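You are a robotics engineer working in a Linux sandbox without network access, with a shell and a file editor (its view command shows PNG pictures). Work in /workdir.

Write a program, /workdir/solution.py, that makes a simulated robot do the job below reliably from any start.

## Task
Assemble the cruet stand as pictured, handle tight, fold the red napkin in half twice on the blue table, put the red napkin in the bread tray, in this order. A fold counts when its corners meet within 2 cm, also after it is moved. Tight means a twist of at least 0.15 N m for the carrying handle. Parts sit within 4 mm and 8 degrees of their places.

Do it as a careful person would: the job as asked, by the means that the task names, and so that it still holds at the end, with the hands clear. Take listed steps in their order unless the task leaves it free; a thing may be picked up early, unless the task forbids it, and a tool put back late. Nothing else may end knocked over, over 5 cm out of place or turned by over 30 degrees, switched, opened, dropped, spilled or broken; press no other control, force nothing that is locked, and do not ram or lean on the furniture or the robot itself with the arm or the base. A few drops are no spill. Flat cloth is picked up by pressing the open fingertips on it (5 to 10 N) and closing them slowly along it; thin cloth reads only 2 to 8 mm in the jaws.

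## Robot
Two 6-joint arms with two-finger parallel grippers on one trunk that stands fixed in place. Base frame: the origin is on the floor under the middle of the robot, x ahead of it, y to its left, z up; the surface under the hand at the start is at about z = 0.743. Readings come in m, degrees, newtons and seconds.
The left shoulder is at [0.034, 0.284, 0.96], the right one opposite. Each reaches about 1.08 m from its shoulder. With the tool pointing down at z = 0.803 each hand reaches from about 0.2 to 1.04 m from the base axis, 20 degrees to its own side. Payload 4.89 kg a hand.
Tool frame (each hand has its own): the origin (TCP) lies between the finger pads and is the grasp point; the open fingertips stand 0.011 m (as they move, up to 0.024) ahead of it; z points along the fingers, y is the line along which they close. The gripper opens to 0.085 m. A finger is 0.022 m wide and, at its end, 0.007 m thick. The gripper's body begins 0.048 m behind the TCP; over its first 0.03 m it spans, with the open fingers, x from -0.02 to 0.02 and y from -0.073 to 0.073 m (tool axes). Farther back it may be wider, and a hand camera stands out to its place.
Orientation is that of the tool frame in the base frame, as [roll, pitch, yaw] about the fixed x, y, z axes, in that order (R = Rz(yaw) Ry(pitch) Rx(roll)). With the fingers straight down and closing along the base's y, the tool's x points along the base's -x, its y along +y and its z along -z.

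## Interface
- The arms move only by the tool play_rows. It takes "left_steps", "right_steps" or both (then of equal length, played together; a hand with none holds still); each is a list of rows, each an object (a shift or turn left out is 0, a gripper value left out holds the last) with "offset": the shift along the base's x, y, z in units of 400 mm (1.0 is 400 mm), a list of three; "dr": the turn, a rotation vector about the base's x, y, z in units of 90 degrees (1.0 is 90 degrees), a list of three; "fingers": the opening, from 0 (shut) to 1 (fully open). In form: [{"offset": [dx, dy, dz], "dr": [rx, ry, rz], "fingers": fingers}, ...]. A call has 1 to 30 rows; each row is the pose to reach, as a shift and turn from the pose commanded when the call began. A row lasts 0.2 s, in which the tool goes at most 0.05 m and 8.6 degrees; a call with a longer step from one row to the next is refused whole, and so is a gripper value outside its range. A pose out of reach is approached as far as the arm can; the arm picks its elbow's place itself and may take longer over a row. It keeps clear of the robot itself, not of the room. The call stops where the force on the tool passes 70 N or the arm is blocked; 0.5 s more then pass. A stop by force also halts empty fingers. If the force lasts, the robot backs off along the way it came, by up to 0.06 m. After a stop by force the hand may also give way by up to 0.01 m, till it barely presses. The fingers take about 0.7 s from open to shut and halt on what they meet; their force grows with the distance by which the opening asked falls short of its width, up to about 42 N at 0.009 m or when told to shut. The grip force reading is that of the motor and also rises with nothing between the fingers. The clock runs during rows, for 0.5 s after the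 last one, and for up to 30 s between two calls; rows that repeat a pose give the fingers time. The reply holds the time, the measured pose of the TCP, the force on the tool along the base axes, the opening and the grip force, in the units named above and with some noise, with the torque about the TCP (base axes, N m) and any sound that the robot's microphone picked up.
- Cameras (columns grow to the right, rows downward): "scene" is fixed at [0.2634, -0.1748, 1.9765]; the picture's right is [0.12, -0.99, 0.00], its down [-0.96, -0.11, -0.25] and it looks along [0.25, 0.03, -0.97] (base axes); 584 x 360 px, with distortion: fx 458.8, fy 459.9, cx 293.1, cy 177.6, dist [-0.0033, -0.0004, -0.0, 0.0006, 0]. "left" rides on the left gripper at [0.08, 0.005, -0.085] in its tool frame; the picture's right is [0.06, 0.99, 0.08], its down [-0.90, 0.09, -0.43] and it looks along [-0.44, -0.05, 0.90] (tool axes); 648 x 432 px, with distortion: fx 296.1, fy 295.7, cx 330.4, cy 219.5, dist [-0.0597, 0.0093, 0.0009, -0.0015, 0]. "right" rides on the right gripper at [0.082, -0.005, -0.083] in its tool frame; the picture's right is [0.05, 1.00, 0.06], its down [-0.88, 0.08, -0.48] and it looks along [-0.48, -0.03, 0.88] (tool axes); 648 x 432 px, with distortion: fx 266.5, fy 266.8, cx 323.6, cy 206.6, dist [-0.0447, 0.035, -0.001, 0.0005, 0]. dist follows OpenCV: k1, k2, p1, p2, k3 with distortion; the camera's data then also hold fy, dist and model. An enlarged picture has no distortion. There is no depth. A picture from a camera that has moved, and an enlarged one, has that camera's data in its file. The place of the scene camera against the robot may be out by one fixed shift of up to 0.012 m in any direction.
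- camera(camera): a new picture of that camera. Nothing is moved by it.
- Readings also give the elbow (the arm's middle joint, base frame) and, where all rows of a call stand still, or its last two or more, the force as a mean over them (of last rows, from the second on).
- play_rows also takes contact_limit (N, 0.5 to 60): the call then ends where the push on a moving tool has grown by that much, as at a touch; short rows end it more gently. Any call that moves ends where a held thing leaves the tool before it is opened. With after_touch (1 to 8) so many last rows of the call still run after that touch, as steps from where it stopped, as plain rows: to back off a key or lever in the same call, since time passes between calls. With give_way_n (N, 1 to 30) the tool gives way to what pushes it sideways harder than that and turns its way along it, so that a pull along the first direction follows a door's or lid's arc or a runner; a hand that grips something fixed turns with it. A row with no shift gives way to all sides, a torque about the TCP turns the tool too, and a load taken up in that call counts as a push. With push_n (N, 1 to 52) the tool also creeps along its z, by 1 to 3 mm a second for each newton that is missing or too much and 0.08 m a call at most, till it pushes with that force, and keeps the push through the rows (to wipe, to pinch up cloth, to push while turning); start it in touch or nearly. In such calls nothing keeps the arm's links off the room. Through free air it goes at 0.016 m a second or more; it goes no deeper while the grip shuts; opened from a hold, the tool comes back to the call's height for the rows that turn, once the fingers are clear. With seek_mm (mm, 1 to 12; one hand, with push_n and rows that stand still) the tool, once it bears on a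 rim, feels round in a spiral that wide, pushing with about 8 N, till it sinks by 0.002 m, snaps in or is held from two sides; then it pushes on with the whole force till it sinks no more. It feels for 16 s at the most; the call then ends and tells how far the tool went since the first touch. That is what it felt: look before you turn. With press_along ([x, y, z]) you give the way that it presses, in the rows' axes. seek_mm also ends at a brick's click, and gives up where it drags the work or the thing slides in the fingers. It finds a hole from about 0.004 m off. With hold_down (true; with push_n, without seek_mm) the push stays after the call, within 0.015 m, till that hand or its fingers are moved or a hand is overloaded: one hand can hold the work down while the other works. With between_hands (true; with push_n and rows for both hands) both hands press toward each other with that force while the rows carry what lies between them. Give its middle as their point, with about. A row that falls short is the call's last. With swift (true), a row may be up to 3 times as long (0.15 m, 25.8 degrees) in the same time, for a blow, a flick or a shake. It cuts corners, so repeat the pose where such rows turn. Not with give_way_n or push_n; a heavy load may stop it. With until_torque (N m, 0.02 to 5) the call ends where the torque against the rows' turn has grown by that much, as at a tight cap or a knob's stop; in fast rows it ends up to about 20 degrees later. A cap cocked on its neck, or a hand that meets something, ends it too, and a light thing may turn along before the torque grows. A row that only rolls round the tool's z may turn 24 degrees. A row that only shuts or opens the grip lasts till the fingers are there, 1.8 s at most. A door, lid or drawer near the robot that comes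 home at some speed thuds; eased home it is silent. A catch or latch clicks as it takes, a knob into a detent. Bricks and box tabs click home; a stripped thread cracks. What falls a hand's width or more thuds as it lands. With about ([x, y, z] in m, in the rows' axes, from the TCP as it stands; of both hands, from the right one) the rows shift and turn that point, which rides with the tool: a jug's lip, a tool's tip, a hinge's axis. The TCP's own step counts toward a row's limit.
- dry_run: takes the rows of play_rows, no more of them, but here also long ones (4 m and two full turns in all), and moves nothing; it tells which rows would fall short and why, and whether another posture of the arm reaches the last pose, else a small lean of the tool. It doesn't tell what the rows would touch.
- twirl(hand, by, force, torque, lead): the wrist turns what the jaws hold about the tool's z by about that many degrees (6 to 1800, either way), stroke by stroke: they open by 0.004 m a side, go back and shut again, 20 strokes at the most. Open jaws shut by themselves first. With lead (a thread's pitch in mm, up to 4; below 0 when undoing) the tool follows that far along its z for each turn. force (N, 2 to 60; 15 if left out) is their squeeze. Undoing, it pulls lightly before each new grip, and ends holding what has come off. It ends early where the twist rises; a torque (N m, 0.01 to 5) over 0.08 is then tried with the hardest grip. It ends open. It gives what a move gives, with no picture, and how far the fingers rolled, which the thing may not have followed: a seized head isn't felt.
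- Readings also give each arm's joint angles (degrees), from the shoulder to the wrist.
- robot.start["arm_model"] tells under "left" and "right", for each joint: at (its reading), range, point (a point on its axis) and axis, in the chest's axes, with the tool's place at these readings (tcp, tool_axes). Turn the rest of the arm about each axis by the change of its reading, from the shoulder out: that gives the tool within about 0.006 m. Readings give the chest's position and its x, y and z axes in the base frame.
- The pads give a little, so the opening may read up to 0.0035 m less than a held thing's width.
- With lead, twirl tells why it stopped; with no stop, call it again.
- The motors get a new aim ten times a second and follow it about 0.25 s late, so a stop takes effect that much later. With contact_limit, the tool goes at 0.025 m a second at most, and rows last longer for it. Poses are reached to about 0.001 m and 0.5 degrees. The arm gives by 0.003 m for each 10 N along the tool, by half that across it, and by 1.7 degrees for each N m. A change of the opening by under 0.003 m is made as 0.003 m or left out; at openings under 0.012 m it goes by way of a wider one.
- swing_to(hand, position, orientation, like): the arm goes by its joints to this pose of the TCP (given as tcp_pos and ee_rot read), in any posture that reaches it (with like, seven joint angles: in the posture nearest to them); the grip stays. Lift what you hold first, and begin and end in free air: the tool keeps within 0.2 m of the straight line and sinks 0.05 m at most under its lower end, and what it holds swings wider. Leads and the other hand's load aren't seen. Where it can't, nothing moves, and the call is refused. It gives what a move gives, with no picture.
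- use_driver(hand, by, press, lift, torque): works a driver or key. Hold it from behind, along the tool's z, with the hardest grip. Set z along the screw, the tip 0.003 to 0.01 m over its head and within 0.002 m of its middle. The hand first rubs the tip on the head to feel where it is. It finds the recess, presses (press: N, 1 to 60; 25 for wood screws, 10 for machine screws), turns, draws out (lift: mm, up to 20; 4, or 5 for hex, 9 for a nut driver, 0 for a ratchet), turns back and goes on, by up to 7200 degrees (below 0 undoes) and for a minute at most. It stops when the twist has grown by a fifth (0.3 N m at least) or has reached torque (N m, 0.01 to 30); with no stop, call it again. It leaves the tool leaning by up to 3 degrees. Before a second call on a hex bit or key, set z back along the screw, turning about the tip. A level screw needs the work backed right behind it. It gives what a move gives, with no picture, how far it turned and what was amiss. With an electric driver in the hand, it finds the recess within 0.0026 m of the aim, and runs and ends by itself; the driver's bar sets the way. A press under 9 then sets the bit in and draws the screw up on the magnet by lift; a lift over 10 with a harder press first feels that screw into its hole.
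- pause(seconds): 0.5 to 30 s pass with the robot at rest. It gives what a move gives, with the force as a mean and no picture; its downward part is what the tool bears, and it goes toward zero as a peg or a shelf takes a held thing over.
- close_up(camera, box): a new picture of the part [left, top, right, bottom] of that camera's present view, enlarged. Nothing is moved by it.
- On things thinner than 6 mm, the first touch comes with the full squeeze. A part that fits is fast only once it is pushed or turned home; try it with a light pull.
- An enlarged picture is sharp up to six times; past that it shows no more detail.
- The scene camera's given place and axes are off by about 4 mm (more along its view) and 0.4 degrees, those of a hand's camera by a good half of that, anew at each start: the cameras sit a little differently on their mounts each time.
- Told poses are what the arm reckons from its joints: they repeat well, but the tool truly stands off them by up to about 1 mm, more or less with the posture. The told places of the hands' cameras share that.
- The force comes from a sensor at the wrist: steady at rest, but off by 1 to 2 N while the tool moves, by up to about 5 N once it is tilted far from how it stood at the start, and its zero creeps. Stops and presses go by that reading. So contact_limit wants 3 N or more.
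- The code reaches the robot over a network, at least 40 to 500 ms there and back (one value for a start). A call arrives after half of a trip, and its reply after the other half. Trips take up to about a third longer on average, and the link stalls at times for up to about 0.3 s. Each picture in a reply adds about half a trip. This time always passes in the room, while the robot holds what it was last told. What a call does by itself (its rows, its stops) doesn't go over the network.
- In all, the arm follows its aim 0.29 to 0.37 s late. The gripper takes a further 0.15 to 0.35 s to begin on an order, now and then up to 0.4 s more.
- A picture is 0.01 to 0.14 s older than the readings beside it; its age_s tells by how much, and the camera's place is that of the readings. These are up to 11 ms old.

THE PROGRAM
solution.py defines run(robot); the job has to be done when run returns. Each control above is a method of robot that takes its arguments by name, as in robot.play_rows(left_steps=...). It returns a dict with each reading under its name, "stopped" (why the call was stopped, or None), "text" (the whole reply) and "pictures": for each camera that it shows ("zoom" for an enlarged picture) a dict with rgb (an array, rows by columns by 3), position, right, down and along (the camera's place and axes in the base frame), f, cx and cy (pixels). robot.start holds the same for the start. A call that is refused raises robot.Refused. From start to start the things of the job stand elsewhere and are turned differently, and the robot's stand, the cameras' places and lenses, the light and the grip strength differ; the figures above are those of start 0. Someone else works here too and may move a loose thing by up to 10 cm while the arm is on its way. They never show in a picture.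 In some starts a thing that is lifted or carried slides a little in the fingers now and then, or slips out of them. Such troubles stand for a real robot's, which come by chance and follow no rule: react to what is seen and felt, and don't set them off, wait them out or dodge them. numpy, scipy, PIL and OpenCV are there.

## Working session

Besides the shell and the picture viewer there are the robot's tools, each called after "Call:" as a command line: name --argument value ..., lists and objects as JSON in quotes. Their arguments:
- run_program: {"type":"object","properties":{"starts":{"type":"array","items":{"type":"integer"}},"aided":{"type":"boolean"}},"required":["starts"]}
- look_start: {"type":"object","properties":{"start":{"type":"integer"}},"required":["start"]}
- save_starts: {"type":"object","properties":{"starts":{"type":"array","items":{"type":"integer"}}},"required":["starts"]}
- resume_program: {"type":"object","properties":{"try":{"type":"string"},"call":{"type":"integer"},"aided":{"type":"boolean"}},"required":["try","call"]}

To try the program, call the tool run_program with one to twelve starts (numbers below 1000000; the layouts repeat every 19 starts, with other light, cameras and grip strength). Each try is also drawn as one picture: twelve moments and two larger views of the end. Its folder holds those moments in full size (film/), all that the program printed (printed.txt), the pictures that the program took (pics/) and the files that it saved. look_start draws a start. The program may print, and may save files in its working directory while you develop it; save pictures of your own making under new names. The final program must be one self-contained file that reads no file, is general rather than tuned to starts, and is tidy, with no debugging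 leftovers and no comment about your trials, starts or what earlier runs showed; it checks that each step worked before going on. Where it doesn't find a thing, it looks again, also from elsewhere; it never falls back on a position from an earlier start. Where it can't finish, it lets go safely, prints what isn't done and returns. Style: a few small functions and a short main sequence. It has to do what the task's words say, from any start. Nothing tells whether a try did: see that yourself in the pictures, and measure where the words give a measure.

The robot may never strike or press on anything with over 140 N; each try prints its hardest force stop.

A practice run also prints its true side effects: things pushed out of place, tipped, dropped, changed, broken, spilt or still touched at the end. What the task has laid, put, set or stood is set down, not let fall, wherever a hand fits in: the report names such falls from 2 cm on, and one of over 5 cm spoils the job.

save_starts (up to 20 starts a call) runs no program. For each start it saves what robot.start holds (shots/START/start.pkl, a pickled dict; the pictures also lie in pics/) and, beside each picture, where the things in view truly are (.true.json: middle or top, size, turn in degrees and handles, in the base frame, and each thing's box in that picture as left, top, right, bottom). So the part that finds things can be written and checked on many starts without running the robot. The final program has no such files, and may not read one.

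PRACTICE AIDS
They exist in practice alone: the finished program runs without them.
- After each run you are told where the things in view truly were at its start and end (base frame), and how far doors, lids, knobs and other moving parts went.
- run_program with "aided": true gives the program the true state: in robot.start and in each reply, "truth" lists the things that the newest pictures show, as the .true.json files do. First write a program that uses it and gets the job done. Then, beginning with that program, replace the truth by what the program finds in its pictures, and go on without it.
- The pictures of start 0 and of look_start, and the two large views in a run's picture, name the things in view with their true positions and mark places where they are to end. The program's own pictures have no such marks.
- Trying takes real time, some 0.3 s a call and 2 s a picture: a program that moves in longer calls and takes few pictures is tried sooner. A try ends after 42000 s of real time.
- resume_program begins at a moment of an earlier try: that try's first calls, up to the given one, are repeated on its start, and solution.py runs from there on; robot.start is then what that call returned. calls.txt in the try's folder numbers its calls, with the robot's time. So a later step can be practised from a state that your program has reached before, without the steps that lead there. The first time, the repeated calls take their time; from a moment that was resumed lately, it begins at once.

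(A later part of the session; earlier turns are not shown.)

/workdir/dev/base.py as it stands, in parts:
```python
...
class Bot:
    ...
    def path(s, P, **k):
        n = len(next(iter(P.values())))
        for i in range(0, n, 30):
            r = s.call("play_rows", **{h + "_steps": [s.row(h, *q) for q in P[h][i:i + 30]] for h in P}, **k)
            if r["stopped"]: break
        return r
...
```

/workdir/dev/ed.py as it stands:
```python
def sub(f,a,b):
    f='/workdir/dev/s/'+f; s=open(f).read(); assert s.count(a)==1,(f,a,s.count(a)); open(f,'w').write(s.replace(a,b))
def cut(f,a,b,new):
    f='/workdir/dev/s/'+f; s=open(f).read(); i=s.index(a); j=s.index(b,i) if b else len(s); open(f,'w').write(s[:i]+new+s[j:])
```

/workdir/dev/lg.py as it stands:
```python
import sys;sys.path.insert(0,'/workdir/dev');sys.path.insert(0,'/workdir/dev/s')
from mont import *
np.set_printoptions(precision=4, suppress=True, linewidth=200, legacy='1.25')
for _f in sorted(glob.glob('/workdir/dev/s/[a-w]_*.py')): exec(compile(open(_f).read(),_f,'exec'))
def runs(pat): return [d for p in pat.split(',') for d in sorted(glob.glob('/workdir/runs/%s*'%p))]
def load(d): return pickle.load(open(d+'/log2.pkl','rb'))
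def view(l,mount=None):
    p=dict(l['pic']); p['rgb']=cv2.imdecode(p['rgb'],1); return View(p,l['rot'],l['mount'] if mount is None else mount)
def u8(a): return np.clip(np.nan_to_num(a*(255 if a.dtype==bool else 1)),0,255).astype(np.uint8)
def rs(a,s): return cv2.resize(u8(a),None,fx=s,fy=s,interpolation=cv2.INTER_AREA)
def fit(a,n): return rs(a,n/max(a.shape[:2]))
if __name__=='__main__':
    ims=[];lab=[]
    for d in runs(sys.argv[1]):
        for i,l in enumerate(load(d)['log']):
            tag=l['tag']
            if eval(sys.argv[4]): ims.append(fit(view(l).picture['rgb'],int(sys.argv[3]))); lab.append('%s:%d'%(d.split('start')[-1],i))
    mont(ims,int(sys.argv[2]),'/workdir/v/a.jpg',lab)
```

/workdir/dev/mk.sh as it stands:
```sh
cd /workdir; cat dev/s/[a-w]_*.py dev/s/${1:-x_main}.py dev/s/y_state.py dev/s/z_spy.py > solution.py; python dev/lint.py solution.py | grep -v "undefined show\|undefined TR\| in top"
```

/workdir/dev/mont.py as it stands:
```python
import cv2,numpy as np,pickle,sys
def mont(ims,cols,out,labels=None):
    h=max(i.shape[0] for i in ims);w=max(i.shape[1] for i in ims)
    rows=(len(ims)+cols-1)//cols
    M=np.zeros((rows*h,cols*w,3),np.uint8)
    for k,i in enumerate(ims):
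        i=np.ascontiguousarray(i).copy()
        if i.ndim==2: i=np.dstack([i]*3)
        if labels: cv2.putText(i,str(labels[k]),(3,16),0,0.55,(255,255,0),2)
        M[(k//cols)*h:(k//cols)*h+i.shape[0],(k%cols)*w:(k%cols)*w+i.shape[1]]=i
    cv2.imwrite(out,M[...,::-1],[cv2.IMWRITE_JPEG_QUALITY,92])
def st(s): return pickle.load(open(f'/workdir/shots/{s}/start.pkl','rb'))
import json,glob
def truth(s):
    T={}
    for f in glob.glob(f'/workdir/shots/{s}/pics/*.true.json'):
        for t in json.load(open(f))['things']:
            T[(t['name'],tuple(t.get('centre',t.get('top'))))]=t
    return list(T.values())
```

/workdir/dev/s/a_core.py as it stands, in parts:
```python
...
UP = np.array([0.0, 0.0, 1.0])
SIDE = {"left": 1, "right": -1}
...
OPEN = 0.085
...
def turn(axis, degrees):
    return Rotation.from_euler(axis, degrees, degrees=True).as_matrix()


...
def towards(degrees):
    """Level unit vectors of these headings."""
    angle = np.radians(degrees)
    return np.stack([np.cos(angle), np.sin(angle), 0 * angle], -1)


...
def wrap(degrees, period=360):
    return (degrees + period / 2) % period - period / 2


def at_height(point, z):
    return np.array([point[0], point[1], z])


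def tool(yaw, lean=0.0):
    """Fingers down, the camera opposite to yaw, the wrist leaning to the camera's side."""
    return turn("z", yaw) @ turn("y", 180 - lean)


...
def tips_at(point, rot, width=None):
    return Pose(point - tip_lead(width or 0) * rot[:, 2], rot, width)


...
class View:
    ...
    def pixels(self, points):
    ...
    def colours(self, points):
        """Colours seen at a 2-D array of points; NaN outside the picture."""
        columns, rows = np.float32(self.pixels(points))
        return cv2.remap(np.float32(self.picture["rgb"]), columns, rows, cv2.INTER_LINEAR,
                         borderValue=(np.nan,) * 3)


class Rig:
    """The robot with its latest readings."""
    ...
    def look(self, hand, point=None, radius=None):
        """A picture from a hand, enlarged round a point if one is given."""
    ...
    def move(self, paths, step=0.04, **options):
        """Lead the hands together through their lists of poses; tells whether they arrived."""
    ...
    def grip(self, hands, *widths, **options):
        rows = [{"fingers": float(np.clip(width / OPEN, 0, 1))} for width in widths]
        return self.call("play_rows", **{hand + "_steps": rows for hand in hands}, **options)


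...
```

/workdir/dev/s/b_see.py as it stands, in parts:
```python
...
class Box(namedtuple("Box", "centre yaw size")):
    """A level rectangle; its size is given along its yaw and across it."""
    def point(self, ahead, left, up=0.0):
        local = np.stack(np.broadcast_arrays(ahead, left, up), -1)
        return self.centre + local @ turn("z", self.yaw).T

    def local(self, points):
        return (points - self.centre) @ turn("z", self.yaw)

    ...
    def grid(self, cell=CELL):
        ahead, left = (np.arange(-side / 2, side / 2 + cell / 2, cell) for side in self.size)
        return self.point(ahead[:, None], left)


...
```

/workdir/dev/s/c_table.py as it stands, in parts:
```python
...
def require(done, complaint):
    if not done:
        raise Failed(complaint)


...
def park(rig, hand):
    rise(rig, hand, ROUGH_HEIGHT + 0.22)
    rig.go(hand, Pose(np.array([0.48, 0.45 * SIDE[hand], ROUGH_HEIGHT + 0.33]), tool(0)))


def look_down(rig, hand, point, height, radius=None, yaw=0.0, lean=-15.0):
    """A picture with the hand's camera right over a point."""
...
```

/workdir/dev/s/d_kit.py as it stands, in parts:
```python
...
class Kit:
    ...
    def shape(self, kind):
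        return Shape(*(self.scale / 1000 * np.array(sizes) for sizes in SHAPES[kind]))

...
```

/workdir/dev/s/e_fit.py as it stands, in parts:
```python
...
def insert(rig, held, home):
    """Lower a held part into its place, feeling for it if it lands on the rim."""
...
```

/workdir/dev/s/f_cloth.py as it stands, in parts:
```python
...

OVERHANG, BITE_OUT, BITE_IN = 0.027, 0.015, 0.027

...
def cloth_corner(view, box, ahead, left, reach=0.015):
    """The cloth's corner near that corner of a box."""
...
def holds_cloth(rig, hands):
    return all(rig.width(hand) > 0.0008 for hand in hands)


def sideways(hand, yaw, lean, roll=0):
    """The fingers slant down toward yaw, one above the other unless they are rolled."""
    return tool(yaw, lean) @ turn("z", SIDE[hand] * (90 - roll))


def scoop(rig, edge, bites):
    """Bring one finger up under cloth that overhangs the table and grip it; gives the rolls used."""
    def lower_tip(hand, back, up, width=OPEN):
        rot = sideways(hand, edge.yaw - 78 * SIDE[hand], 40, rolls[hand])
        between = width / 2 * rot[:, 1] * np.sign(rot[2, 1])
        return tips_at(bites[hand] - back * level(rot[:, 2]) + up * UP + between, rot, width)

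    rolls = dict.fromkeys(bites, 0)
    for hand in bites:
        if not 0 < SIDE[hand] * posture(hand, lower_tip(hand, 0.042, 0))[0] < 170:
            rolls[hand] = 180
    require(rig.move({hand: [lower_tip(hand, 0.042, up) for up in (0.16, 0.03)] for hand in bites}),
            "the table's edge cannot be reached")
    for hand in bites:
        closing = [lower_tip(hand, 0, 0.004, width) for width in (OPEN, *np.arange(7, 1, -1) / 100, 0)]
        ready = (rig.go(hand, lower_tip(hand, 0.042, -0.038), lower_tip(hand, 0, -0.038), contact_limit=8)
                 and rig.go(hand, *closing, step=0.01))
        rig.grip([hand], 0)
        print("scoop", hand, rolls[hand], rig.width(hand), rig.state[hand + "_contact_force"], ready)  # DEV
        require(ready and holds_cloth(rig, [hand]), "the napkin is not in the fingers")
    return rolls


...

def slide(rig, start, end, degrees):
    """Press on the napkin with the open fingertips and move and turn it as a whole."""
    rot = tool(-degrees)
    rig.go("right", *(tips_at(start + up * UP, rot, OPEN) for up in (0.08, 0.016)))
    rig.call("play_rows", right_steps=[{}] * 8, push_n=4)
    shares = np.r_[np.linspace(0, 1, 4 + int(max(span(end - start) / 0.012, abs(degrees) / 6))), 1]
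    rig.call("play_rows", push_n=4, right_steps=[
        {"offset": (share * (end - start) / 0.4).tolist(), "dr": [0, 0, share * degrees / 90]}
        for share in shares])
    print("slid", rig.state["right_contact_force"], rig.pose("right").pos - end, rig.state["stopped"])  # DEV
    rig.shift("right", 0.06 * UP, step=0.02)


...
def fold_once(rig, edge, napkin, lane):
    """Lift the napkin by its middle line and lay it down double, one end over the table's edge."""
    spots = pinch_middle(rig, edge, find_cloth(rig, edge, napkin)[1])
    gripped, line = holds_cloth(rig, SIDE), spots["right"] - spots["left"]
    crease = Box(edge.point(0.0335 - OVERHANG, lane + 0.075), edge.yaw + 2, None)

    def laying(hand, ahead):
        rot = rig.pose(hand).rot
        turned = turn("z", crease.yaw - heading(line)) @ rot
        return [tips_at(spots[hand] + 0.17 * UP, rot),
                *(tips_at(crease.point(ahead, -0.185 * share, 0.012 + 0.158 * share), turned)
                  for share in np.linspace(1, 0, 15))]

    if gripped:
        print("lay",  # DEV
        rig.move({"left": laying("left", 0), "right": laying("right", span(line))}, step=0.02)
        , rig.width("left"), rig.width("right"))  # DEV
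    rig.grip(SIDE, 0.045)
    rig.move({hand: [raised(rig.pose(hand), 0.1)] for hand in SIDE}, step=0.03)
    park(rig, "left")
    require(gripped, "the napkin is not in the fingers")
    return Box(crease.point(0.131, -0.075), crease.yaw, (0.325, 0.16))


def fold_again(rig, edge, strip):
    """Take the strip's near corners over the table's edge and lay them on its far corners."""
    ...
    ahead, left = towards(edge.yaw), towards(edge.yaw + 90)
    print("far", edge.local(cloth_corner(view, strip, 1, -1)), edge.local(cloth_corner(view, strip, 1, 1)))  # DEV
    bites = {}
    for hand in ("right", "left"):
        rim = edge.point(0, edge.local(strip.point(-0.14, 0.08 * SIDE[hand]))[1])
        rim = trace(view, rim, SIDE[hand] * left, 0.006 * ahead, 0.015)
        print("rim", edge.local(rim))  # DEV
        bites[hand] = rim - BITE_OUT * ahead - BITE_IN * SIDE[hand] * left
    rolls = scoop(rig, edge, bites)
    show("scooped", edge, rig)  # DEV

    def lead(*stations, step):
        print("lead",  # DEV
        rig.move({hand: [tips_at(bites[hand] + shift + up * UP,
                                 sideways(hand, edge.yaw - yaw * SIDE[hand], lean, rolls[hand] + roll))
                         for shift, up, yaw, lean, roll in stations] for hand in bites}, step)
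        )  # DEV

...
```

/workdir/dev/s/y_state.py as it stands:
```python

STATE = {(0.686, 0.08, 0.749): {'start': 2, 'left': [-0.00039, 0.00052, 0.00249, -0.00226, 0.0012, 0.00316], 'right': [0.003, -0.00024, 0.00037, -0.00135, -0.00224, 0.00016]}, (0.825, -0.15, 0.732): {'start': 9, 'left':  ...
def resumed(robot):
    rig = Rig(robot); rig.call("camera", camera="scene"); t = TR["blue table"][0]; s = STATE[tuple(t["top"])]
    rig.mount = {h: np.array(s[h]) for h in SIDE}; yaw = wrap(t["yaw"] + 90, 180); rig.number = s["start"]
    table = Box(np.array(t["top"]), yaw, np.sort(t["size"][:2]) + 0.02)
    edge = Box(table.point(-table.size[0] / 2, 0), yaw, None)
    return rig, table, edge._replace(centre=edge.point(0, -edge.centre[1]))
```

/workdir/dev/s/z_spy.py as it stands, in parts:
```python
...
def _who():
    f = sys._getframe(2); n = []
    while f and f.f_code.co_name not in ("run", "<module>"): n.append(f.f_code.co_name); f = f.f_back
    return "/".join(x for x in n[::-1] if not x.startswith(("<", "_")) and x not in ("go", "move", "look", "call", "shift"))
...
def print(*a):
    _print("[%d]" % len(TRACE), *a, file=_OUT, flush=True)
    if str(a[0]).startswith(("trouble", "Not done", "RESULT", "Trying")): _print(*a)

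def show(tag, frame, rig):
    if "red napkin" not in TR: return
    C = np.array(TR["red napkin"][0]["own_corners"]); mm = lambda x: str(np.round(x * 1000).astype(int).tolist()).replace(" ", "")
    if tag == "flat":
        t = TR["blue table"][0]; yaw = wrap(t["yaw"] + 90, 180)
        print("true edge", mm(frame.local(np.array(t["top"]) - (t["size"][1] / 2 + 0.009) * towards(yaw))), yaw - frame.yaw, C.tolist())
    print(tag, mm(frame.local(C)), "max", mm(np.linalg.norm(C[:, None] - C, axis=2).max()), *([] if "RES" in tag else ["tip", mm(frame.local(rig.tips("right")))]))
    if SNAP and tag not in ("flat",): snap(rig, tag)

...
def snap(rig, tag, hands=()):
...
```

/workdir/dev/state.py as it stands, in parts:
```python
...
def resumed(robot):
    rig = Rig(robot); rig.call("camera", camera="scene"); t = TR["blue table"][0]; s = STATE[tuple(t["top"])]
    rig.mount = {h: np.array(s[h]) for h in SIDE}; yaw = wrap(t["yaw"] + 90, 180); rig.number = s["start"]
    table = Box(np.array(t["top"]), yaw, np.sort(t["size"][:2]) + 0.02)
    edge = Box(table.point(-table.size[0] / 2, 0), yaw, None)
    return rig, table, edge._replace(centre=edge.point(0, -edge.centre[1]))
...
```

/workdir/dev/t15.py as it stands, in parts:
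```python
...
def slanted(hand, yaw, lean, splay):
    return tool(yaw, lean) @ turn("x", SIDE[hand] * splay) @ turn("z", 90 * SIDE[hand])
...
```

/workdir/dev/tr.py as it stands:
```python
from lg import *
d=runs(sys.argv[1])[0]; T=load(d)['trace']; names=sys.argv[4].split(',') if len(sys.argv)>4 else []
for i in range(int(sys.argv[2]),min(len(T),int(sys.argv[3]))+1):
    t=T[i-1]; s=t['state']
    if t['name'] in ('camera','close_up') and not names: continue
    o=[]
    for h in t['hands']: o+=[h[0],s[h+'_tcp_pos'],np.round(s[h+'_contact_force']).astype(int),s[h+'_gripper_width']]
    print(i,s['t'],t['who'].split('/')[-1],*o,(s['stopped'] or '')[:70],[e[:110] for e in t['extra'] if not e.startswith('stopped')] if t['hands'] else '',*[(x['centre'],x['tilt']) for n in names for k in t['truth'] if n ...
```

```bash
cd /workdir; cp dev/s/f_cloth.py dev/f_cloth_sideways.py; cat > /tmp/e.py <<'E'
import sys; sys.path.insert(0,'/workdir/dev')
from ed import *
sub('f_cloth.py','OVERHANG, BITE_OUT, BITE_IN = 0.027, 0.015, 0.027','OVERHANG, BITE_OUT, BITE_IN = 0.027, 0.006, 0.015\nSPLAY = {"left": 13, "right": -3}')
cut('f_cloth.py','def sideways(','def slide(','''def slanted(hand, yaw, lean):
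    """The fingers slant toward yaw, one behind the other, with the wrist and camera outward."""
    return tool(yaw, lean) @ turn("x", SPLAY[hand]) @ turn("z", 90 * SIDE[hand])


def scoop(rig, edge, bites):
    """Bring one finger of each hand up under cloth that overhangs the table, and grip it."""
    def lower_tips(*stations, **options):
        paths = {}
        for hand, bite in bites.items():
            rot = slanted(hand, edge.yaw, 30)
            paths[hand] = [tips_at(bite - back * towards(edge.yaw) + up * UP
                                   + SIDE[hand] * width / 2 * rot[:, 1], rot, width)
                           for back, up, width in stations]
        require(rig.move(paths, **options), "the table's edge cannot be reached")

    lower_tips((0.03, 0.16, OPEN), (0.03, 0.02, OPEN))
    lower_tips((0.03, -0.033, OPEN), (0, -0.033, OPEN), contact_limit=8)
    lower_tips(*((0, 0.005, width) for width in (OPEN, *np.arange(7, 1, -1) / 100, 0)), step=0.01)
    rig.grip(bites, 0)
    print("scoop", [(rig.width(hand), rig.state[hand + "_contact_force"]) for hand in bites])  # DEV
    require(holds_cloth(rig, bites), "the napkin is not in the fingers")


def lead(rig, spots, yaw, stations, step, width=None):
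    """Move the slanted fingertips through stations ahead of and over their spots."""
    return rig.move({hand: [tips_at(spot + ahead * towards(yaw) + up * UP, slanted(hand, yaw, lean), width)
                            for ahead, up, lean in stations] for hand, spot in spots.items()}, step)


''')
cut('f_cloth.py','    rolls = scoop(rig, edge, bites)\n    show("scooped"','    park(rig, "left")\n    return Box(far','''    scoop(rig, edge, bites)
    show("scooped", edge, rig)  # DEV
    lead(rig, bites, edge.yaw, [(0.012, 0.025, 30), (0.08, 0.09, 15), (0.15, 0.125, 0), (0.18, 0.11, 0)], 0.02)
    far = cloth_corner(rig.look("right"), strip, 1, -1, 0.022)
    show("apex", edge, rig); print("far", edge.local(far))  # DEV
    spots = {hand: bite - bites["right"] + far - 0.021 * ahead + BITE_IN * left for hand, bite in bites.items()}
    lead(rig, spots, edge.yaw, [(-0.035, 0.055, 0), (0, 0.014, 0)], 0.012)
    show("laid", edge, rig)  # DEV
    lead(rig, spots, edge.yaw, [(0, 0.014, 0)] * 4 + [(0.03, 0.022, 0), (0.04, 0.08, 0)], 0.01, 0.024)
''')
E
python /tmp/e.py; cat > dev/s/x_res.py <<'E'


def run(robot):
    rig, table, edge = resumed(robot)
    strip = Box(at_height(TR["red napkin"][0]["centre"], edge.centre[2]), edge.yaw, (0.325, 0.16))
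    _play = Rig.play
    def play(self, rows, options, tolerance=0.004):
        who = _who(); n = 4 if "scoop" in who and len(rows) < 13 and not options else 5 if "lead" in who else 30
        for i in range(0, len(rows), n):
            ok = _play(self, rows[i:i + n], options, tolerance)
            if n < 30 or options: snap(rig, "step", SIDE); show("step", edge, rig)
        return ok
    Rig.play = play
    square = fold_again(rig, edge, strip); snap(rig, "end"); show("RESULT f2", edge, rig)
    look_down(rig, "right", square.centre, 0.28, 0.12)
E
sh dev/mk.sh x_res
```

```text
undefined sideways in lay_in_tray
undefined slip_out in lay_in_tray
undefined snap in run
undefined _who in play
undefined snap in play
unused: ['find_table', 'Kit', 'assemble', 'front_edge', 'fold_once', 'turn_to_edge', 'find_tray', 'lay_in_tray'] lines 1206
```

Call:
resume_program --try "runs/034_start2" --call 49 --aided true

```text
start 2: the program ran to its end; ended at 129 s after 29 calls; force stops 0; side effects: red napkin is still touched; picture: runs/037_start2/film.png
truly, at the start (base frame, m): cruet stand middle [0.687, 0.37, 0.769], turned -83.0 degrees; oil cruet middle [0.705, 0.52, 0.798], turned 128.0 degrees; vinegar cruet middle [0.489, 0.51, 0.798], turned 34.0 degrees; salt pot middle [0.565, 0.426, 0.776], turned -132.0 degrees; paprika pot middle [0.548, 0.283, 0.776], turned 109.0 degrees; cork stopper middle [0.488, 0.265, 0.761], turned 48.0 degrees; cork stopper middle [0.562, 0.523, 0.761], turned 104.0 degrees; carrying handle middle [0.631, 0.531, 0.814], turned -127.0 degrees; red napkin middle [0.599, 0.043, 0.75], its own corners [[0.414, 0.189, 0.75], [0.454, -0.131, 0.75], [0.775, -0.097, 0.75], [0.735, 0.223, 0.75]], 100% lying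 open; blue table top [0.686, 0.08, 0.749], turned -87.0 degrees; bread tray inside top [0.628, -0.26, 0.754], turned -73.0 degrees; bread tray middle [0.628, -0.26, 0.762], turned -73.0 degrees
truly, at the end (base frame, m): cruet stand middle [0.687, 0.37, 0.769], turned -83.0 degrees; red napkin middle [0.519, 0.023, 0.751], its own corners [[0.37, -0.056, 0.768], [0.368, -0.055, 0.773], [0.678, -0.054, 0.75], [0.678, -0.038, 0.75]], 51% lying open; blue table top [0.686, 0.08, 0.749], turned -87.0 degrees; bread tray inside top [0.628, -0.26, 0.754], turned -73.0 degrees; bread tray middle [0.628, -0.26, 0.762], turned -73.0 degrees
CRASH Failed('the napkin is not in the fingers')
```

```bash
cd /workdir; cat runs/037_start2/out.txt | cut -c1-220 | head -20; python dev/lg.py 037 3 480 "'snap' in tag"
```

```text
[6] filled 0.9869196608800969 [0.1483 0.0146 0.    ] 2.0
[6] far [ 0.3081 -0.0628  0.    ] [0.3082 0.1043 0.    ]
[6] rim [ 0.     -0.0693  0.    ]
[6] rim [0.     0.0931 0.    ]
[12] step [[-22,-56,-2],[-19,-58,1],[302,-59,2],[297,-50,1]] max 324 tip [38,-53,-23]
[16] step [[-13,-52,26],[-10,-55,25],[302,-59,2],[297,-50,1]] max 316 tip [36,-54,15]
[20] step [[-10,-54,24],[-9,-55,26],[302,-59,2],[297,-50,1]] max 313 tip [13,-53,14]
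[25] step [[-15,-55,19],[-17,-54,24],[292,-69,1],[293,-54,1]] max 311 tip [-7,-54,5]
[28] step [[-15,-55,19],[-17,-54,24],[292,-69,1],[293,-54,1]] max 311 tip [-7,-54,5]
[29] scoop [(0.0025, [-0.4, 0.6, 7.0]), (0.0, [1.0, 0.4, -0.9])]
[29] Traceback (most recent call last):
  File "solution.py", line 1233, in run
    try: _run(robot)
         ~~~~^^^^^^^
  File "solution.py", line 1195, in run
    square = fold_again(rig, edge, strip); snap(rig, "end"); show("RESULT f2", edge, rig)
  File "solution.py", line 1121, in fold_again
    scoop(rig, edge, bites)
    ~~~~~^^^^^^^^^^^^^^^^^^
  File "solution.py", line 1039, in scoop
```

View /workdir/v/a.jpg

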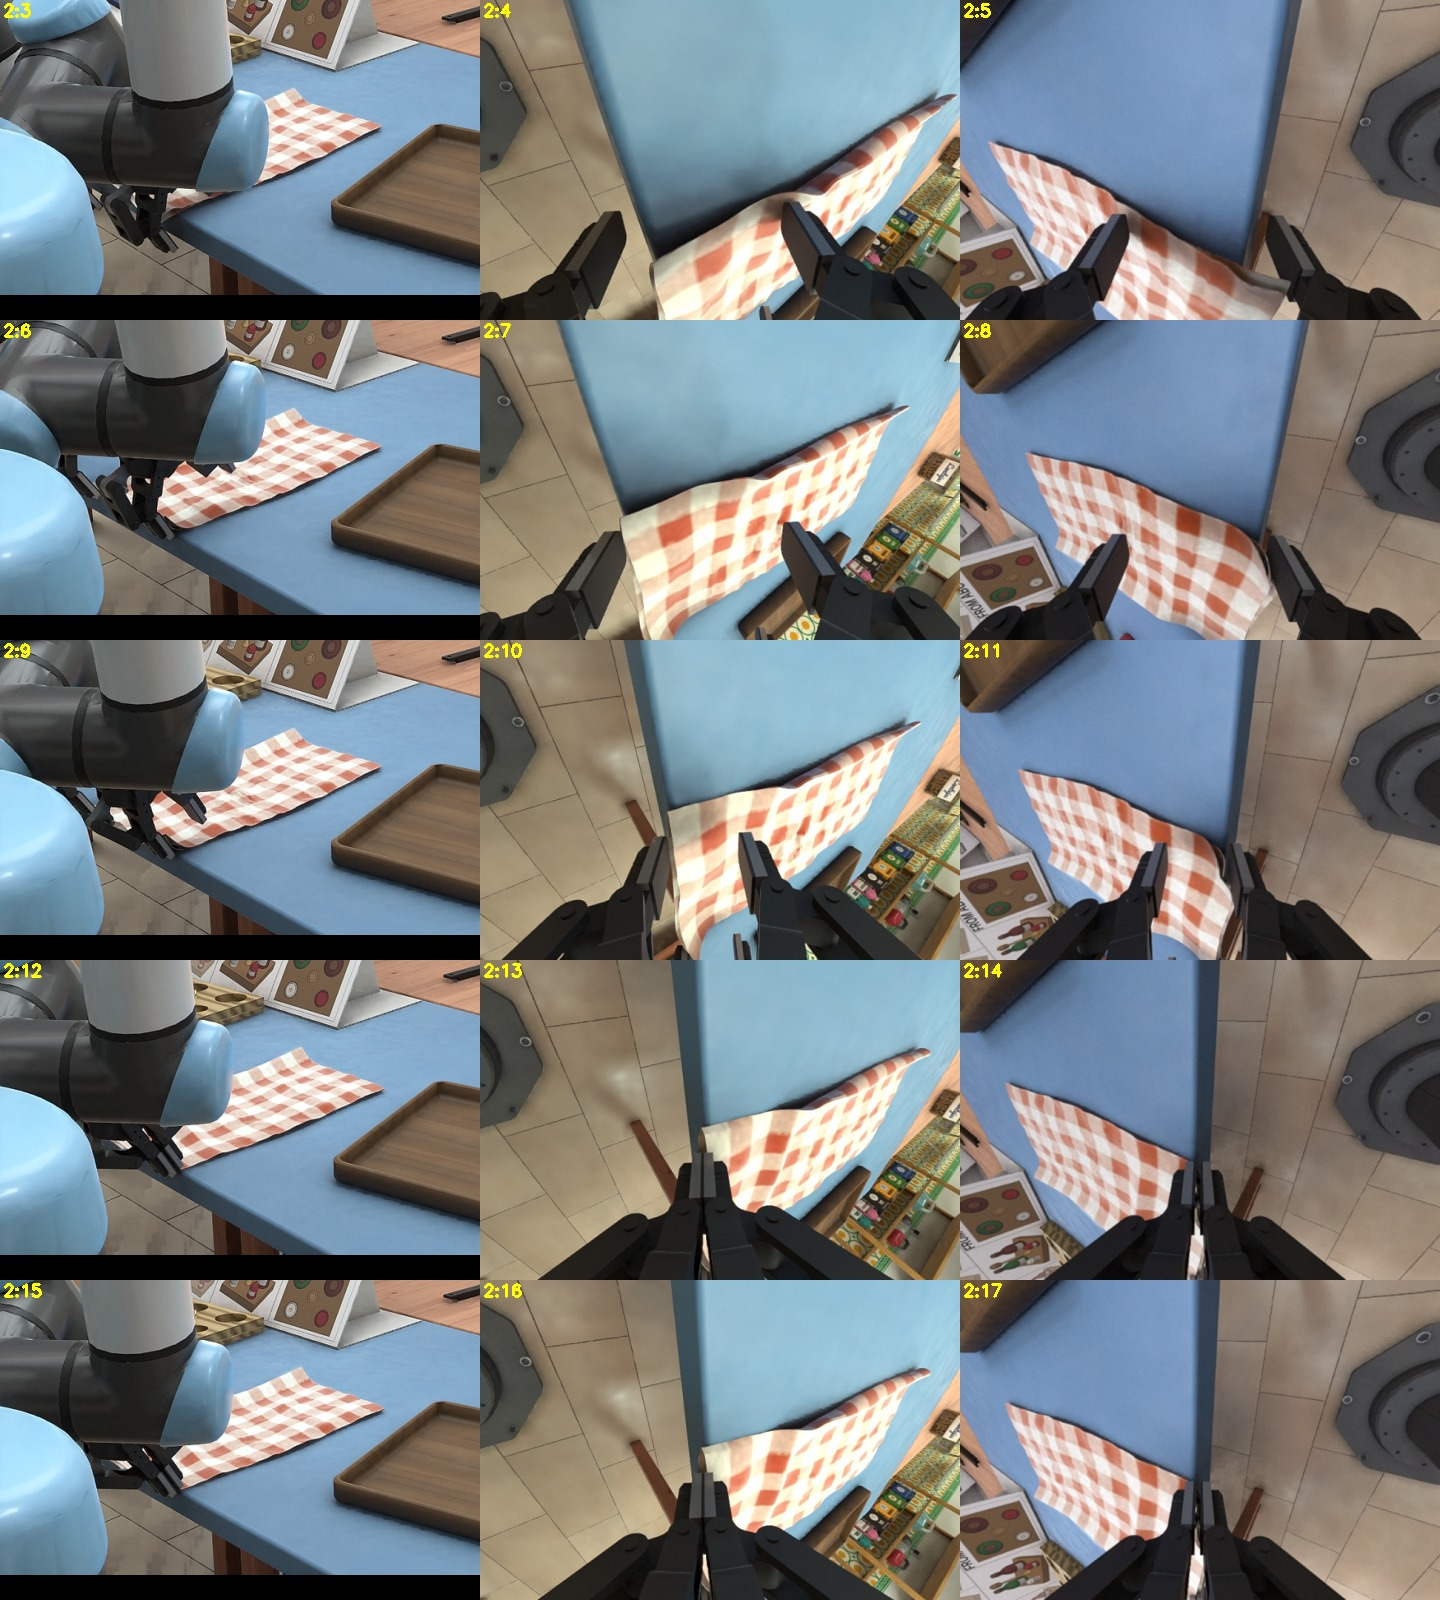

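```bash
cd /workdir; cat > dev/crop.py <<'E'
"""python dev/crop.py RUN cols idx... : crops round the fingertips"""
from lg import *
d=runs(sys.argv[1])[0]; L=load(d)['log']; ims=[];lab=[]
for i in map(int,sys.argv[3:]):
    l=L[i]; v=view(l); im=v.picture['rgb']
    if l['cam']!='scene' and 'dist' in v.picture and im.shape[1]==648:
        u,w=v.pixels(l['pos']+0.02*l['rot'][:,2]); u=int(u);w=int(w); im=im[max(w-100,0):w+80,u-120:u+120]
    ims.append(cv2.resize(im,(520,int(520*im.shape[0]/im.shape[1])),interpolation=cv2.INTER_CUBIC)); lab.append(str(i))
mont(ims,int(sys.argv[2]),'/workdir/v/a.jpg',lab)
E
python dev/crop.py 037 3 7 10 13 8 11 14
```

```text
(no output)
```

View /workdir/v/a.jpg

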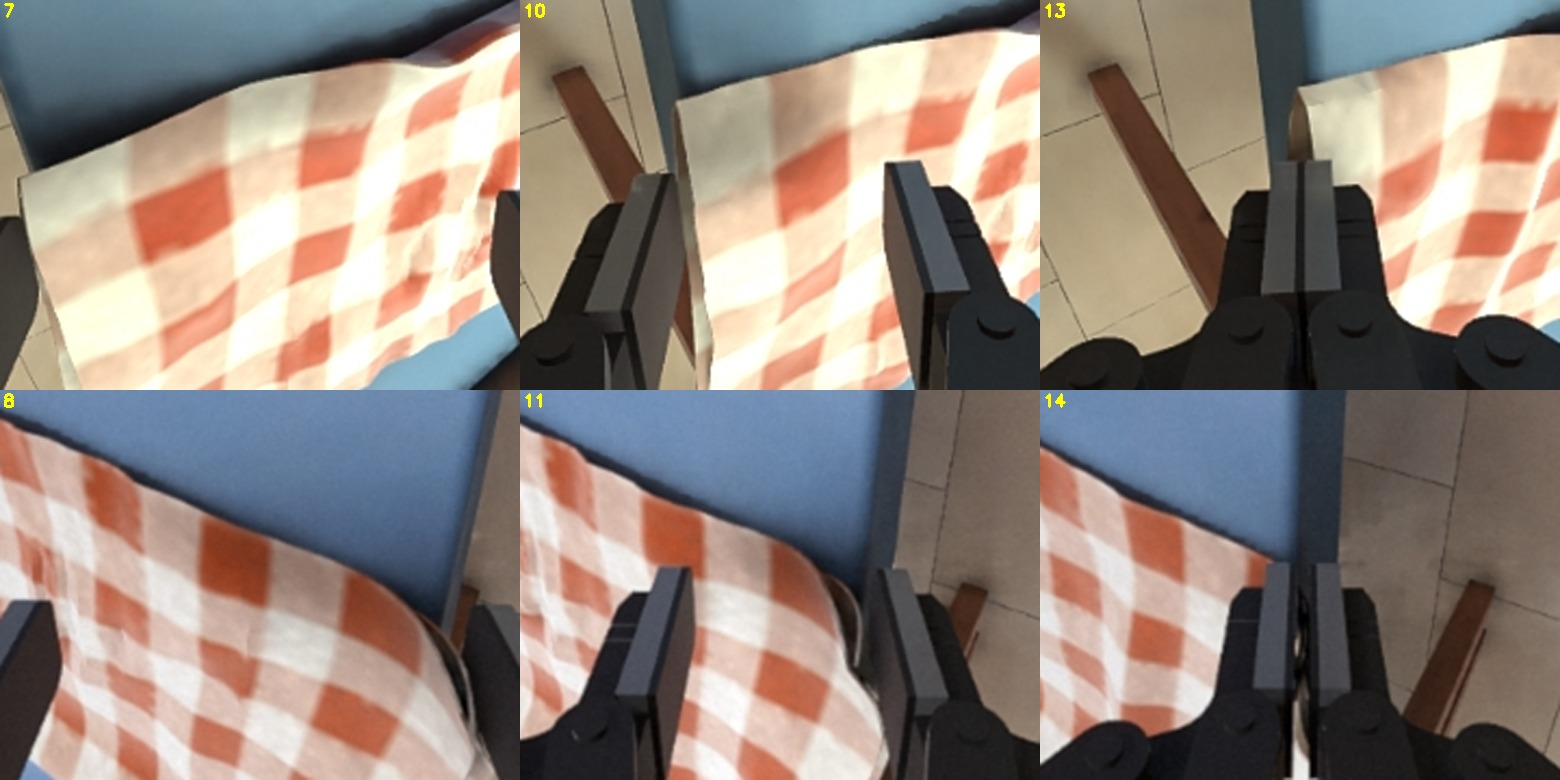

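```bash
cd /workdir; cat > dev/top.py <<'E'
"""python dev/top.py RUNS cols "expr" [half] : rectified top views in the table-edge frame, 1px = 0.7mm, lines every 20 mm at the edge"""
from lg import *
def edge_of(l):
    t=l['truth']['blue table'][0]; yaw=wrap(t['yaw']+90,180); tb=Box(np.array(t['top']),yaw,np.sort(t['size'][:2])+0.02)
    e=Box(tb.point(-tb.size[0]/2,0),yaw,None); return e._replace(centre=e.point(0,-e.centre[1]))
if __name__=='__main__':
  ims=[];lab=[]
  for d in runs(sys.argv[1]):
    for i,l in enumerate(load(d)['log']):
        tag=l['tag']
        if not eval(sys.argv[3]): continue
        E=edge_of(l); n=l['truth']['red napkin'][0]; c=E.local(np.array(n['centre'])); h=float(sys.argv[4]) if len(sys.argv)>4 else 0.2
        cell=h/280; B=Box(E.point(c[0],c[1]),E.yaw,(2*h,0.24)); g=B.grid(cell)[::-1,::-1]; im=u8(view(l).colours(g)).copy()
        px=lambda u,v:(int((c[1]+0.12-v)/cell),int((c[0]+h-u)/cell))
        for u in (0,-0.02): cv2.line(im,px(u,1),px(u,-1),(0,255,0),1)
        for p in E.local(np.array(n['own_corners'])): cv2.circle(im,px(*p[:2]),3,(0,0,0),1)
        ims.append(im); lab.append('%s:%d'%(d.split('start')[-1],i))
  mont(ims,int(sys.argv[2]),'/workdir/v/a.jpg',lab)
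E
python dev/top.py 034,033 4 "'fold_again/find_cloth' in tag"
```

```text
(no output)
```

View /workdir/v/a.jpg

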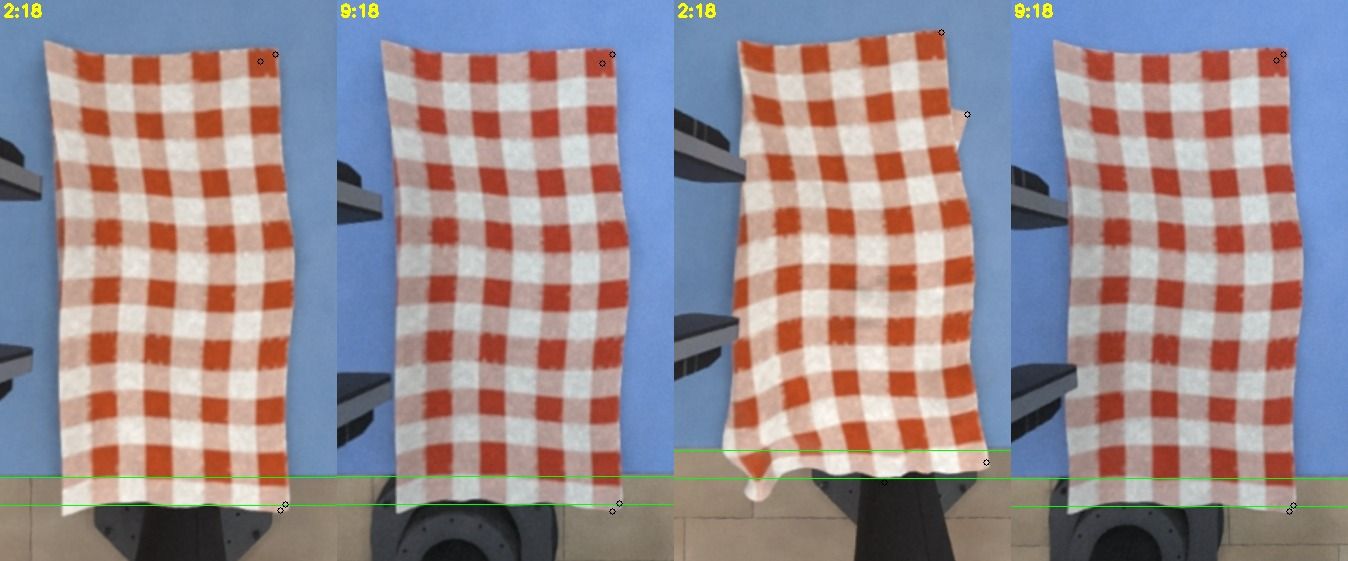

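```bash
cd /workdir; cat > /tmp/p.py <<'E'
import sys; sys.path.insert(0,'/workdir/dev')
from top import *
L=load(runs('037')[0])['log']; ims=[]
for i,vv in ((4,0.093),(7,0.093),(5,-0.066),(8,-0.066)):
    l=L[i]; v=view(l); E=edge_of(l); im=cv2.resize(v.picture['rgb'],None,fx=2,fy=2,interpolation=cv2.INTER_CUBIC)
    for u,c in ((0,(0,255,0)),(-0.024,(255,255,0))):
        for k in range(-2,5):
            x,y=v.pixels(E.point(u,vv-np.sign(vv)*0.01*k)); cv2.circle(im,(int(2*x),int(2*y)),5 if k==0 else 2,c,-1)
    ims.append(im[300:864,250:1050]); print(E.local(l['pos']), E.local(v.eye))
mont(ims,2,'/workdir/v/a.jpg',list('4758'))
E
python /tmp/p.py; python dev/tr.py 037 6 13 | cut -c1-250
```

```text
[ 0.0248  0.081  -0.003 ] [-0.0025  0.1745  0.0523]
[0.0256 0.081  0.0352] [-0.0023  0.1746  0.09  ]
[ 0.026  -0.0548 -0.002 ] [-0.0129 -0.1455  0.0646]
[ 0.0245 -0.0552  0.0359] [-0.0138 -0.1452  0.1033]
7 114.5 play r [0.3805, -0.0552, 0.7994] [-2  0 -1] 0.0848 l [0.3747, 0.0799, 0.8] [1 1 0] 0.0848  []
8 118.7 play r [0.4111, -0.0533, 0.747] [-2  0 -1] 0.0848 l [0.4028, 0.0823, 0.746] [ 0  0 -1] 0.0848  []
13 121.2 play r [0.4096, -0.0538, 0.7849] [-2  0 -1] 0.0848 l [0.4036, 0.0823, 0.7842] [ 0  0 -2] 0.0848  []
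```

View /workdir/v/a.jpg

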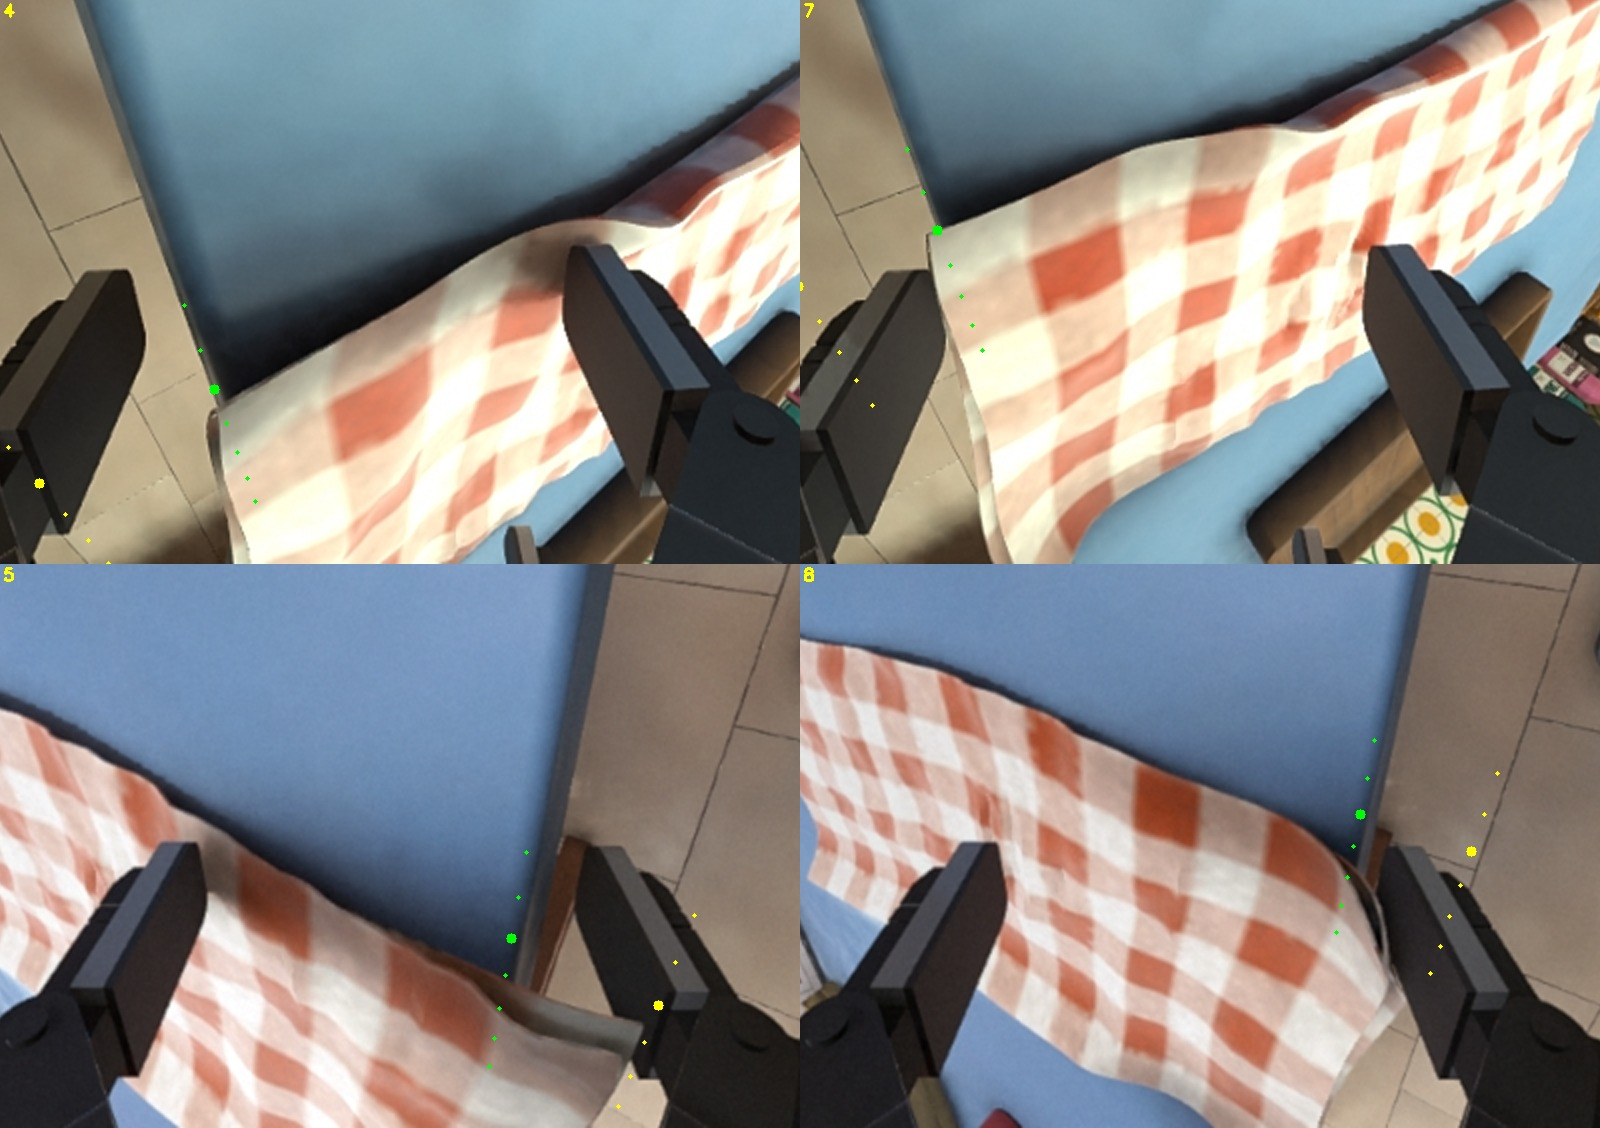

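```bash
cd /workdir; cat > /tmp/e.py <<'E'
import sys; sys.path.insert(0,'/workdir/dev')
from ed import *
sub('f_cloth.py','slanted(hand, edge.yaw, 30)','slanted(hand, edge.yaw, 32)')
cut('f_cloth.py','    lower_tips((0.03, 0.16, OPEN)','    rig.grip(bites, 0)','''    lower_tips((0.032, 0.16, OPEN), (0.032, 0.02, OPEN))
    lower_tips((0.032, -0.02, OPEN), (0.009, -0.027, OPEN), contact_limit=8)
    lower_tips((0, 0.003, OPEN), *zip(*np.linspace((0, 0.007, 0.075), (-0.012, 0.013, 0.015), 7).T),
               (-0.012, 0.013, 0), step=0.008)
''')
sub('f_cloth.py','*zip(*np.linspace((0, 0.007, 0.075), (-0.012, 0.013, 0.015), 7).T)','*np.linspace((0, 0.007, 0.075), (-0.012, 0.013, 0.015), 7)')
sub('f_cloth.py','[(0.012, 0.025, 30), (0.08','[(0.025, 0.035, 30), (0.08')
E
python /tmp/e.py; sh dev/mk.sh x_res | grep -v "snap\|_who\|lay_in"
```

```text
(no output)
```

Call:
resume_program --try "runs/034_start2" --call 49 --aided true

```text
start 2: the program ran to its end; ended at 159 s after 68 calls; force stops 0; side effects: none; picture: runs/038_start2/film.png
truly, at the start (base frame, m): cruet stand middle [0.687, 0.37, 0.769], turned -83.0 degrees; oil cruet middle [0.705, 0.52, 0.798], turned 128.0 degrees; vinegar cruet middle [0.489, 0.51, 0.798], turned 34.0 degrees; salt pot middle [0.565, 0.426, 0.776], turned -132.0 degrees; paprika pot middle [0.548, 0.283, 0.776], turned 109.0 degrees; cork stopper middle [0.488, 0.265, 0.761], turned 48.0 degrees; cork stopper middle [0.562, 0.523, 0.761], turned 104.0 degrees; carrying handle middle [0.631, 0.531, 0.814], turned -127.0 degrees; red napkin middle [0.599, 0.043, 0.75], its own corners [[0.414, 0.189, 0.75], [0.454, -0.131, 0.75], [0.775, -0.097, 0.75], [0.735, 0.223, 0.75]], 100% lying open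; blue table top [0.686, 0.08, 0.749], turned -87.0 degrees; bread tray inside top [0.628, -0.26, 0.754], turned -73.0 degrees; bread tray middle [0.628, -0.26, 0.762], turned -73.0 degrees
truly, at the end (base frame, m): cruet stand middle [0.687, 0.37, 0.769], turned -83.0 degrees; oil cruet middle [0.705, 0.52, 0.798], turned 128.0 degrees; vinegar cruet middle [0.489, 0.51, 0.798], turned 34.0 degrees; salt pot middle [0.565, 0.426, 0.776], turned -132.0 degrees; paprika pot middle [0.548, 0.283, 0.776], turned 109.0 degrees; cork stopper middle [0.488, 0.265, 0.761], turned 48.0 degrees; cork stopper middle [0.562, 0.523, 0.761], turned 104.0 degrees; carrying handle middle [0.631, 0.531, 0.814], turned -127.0 degrees; red napkin middle [0.615, 0.036, 0.753], its own corners [[0.702, -0.035, 0.751], [0.702, -0.037, 0.75], [0.686, -0.043, 0.751], [0.681, -0.034, 0.75]], 26% lying open; blue table top [0.686, 0.08, 0.749], turned -87.0 degrees; bread tray inside top [0.628, -0.26, 0.754], turned -73.0 degrees; bread tray middle [0.628, -0.26, 0.762], turned -73.0 degrees; cruet leaflet middle [0.873, 0.37, 0.881], turned -87.0 degrees; red tape gun middle [0.525, 0.778, 0.778], turned -19.0 degrees
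RESULT f2 [[317,-52,2],[317,-54,1],[301,-59,2],[297,-50,1]] max 21
```

```bash
cd /workdir; cat runs/038_start2/out.txt | cut -c1-220 | head -40; python dev/lg.py 038 5 320 "('snap' in tag and l['cam']=='scene') or tag=='look_down'"
```

```text
[6] filled 0.9871618893823173 [0.1483 0.0146 0.    ] 2.0
[6] far [ 0.3081 -0.0627  0.    ] [0.3082 0.1043 0.    ]
[6] rim [-0.     -0.0698  0.    ]
[6] rim [0.     0.0931 0.    ]
[12] step [[-24,-64,-7],[-20,-67,-2],[302,-60,2],[297,-50,1]] max 326 tip [29,-54,-15]
[16] step [[-15,-61,22],[-13,-66,22],[302,-60,2],[297,-50,1]] max 317 tip [36,-54,14]
[20] step [[-6,-59,30],[-6,-62,32],[302,-60,2],[297,-50,1]] max 310 tip [21,-54,20]
[24] step [[-3,-61,28],[-4,-62,29],[302,-59,2],[297,-50,1]] max 307 tip [6,-55,13]
[25] scoop [(0.002, [-2.0, 0.3, -0.5]), (0.002, [0.8, 0.3, -1.3])]
[25] scooped [[-3,-61,28],[-4,-62,29],[302,-59,2],[297,-50,1]] max 307 tip [6,-55,13]
[29] step [[45,-61,85],[46,-63,86],[302,-59,2],[297,-50,1]] max 270 tip [52,-55,68]
[33] step [[114,-60,129],[115,-62,129],[302,-59,2],[297,-50,1]] max 227 tip [117,-55,111]
[37] step [[174,-60,128],[175,-62,128],[302,-59,2],[297,-50,1]] max 180 tip [174,-55,109]
[38] apex [[174,-60,128],[175,-62,128],[302,-59,2],[297,-50,1]] max 180 tip [174,-55,109]
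[38] far [ 0.3071 -0.0588  0.    ]
[42] step [[221,-54,94],[222,-56,94],[302,-59,2],[297,-50,1]] max 123 tip [221,-48,75]
[46] step [[266,-49,57],[266,-51,57],[302,-59,2],[297,-50,1]] max 67 tip [266,-43,39]
[50] step [[286,-49,32],[286,-51,33],[301,-59,2],[297,-50,1]] max 35 tip [286,-44,14]
[50] laid [[286,-49,32],[286,-51,33],[301,-59,2],[297,-50,1]] max 35 tip [286,-44,14]
[54] step [[303,-45,34],[302,-47,31],[301,-59,2],[297,-50,1]] max 35 tip [293,-44,15]
[58] step [[317,-52,2],[317,-54,1],[301,-59,2],[297,-50,1]] max 21 tip [319,-43,41]
[62] step [[317,-52,2],[317,-54,1],[301,-59,2],[297,-50,1]] max 21 tip [326,-44,80]
[65] RESULT f2 [[317,-52,2],[317,-54,1],[301,-59,2],[297,-50,1]] max 21
```

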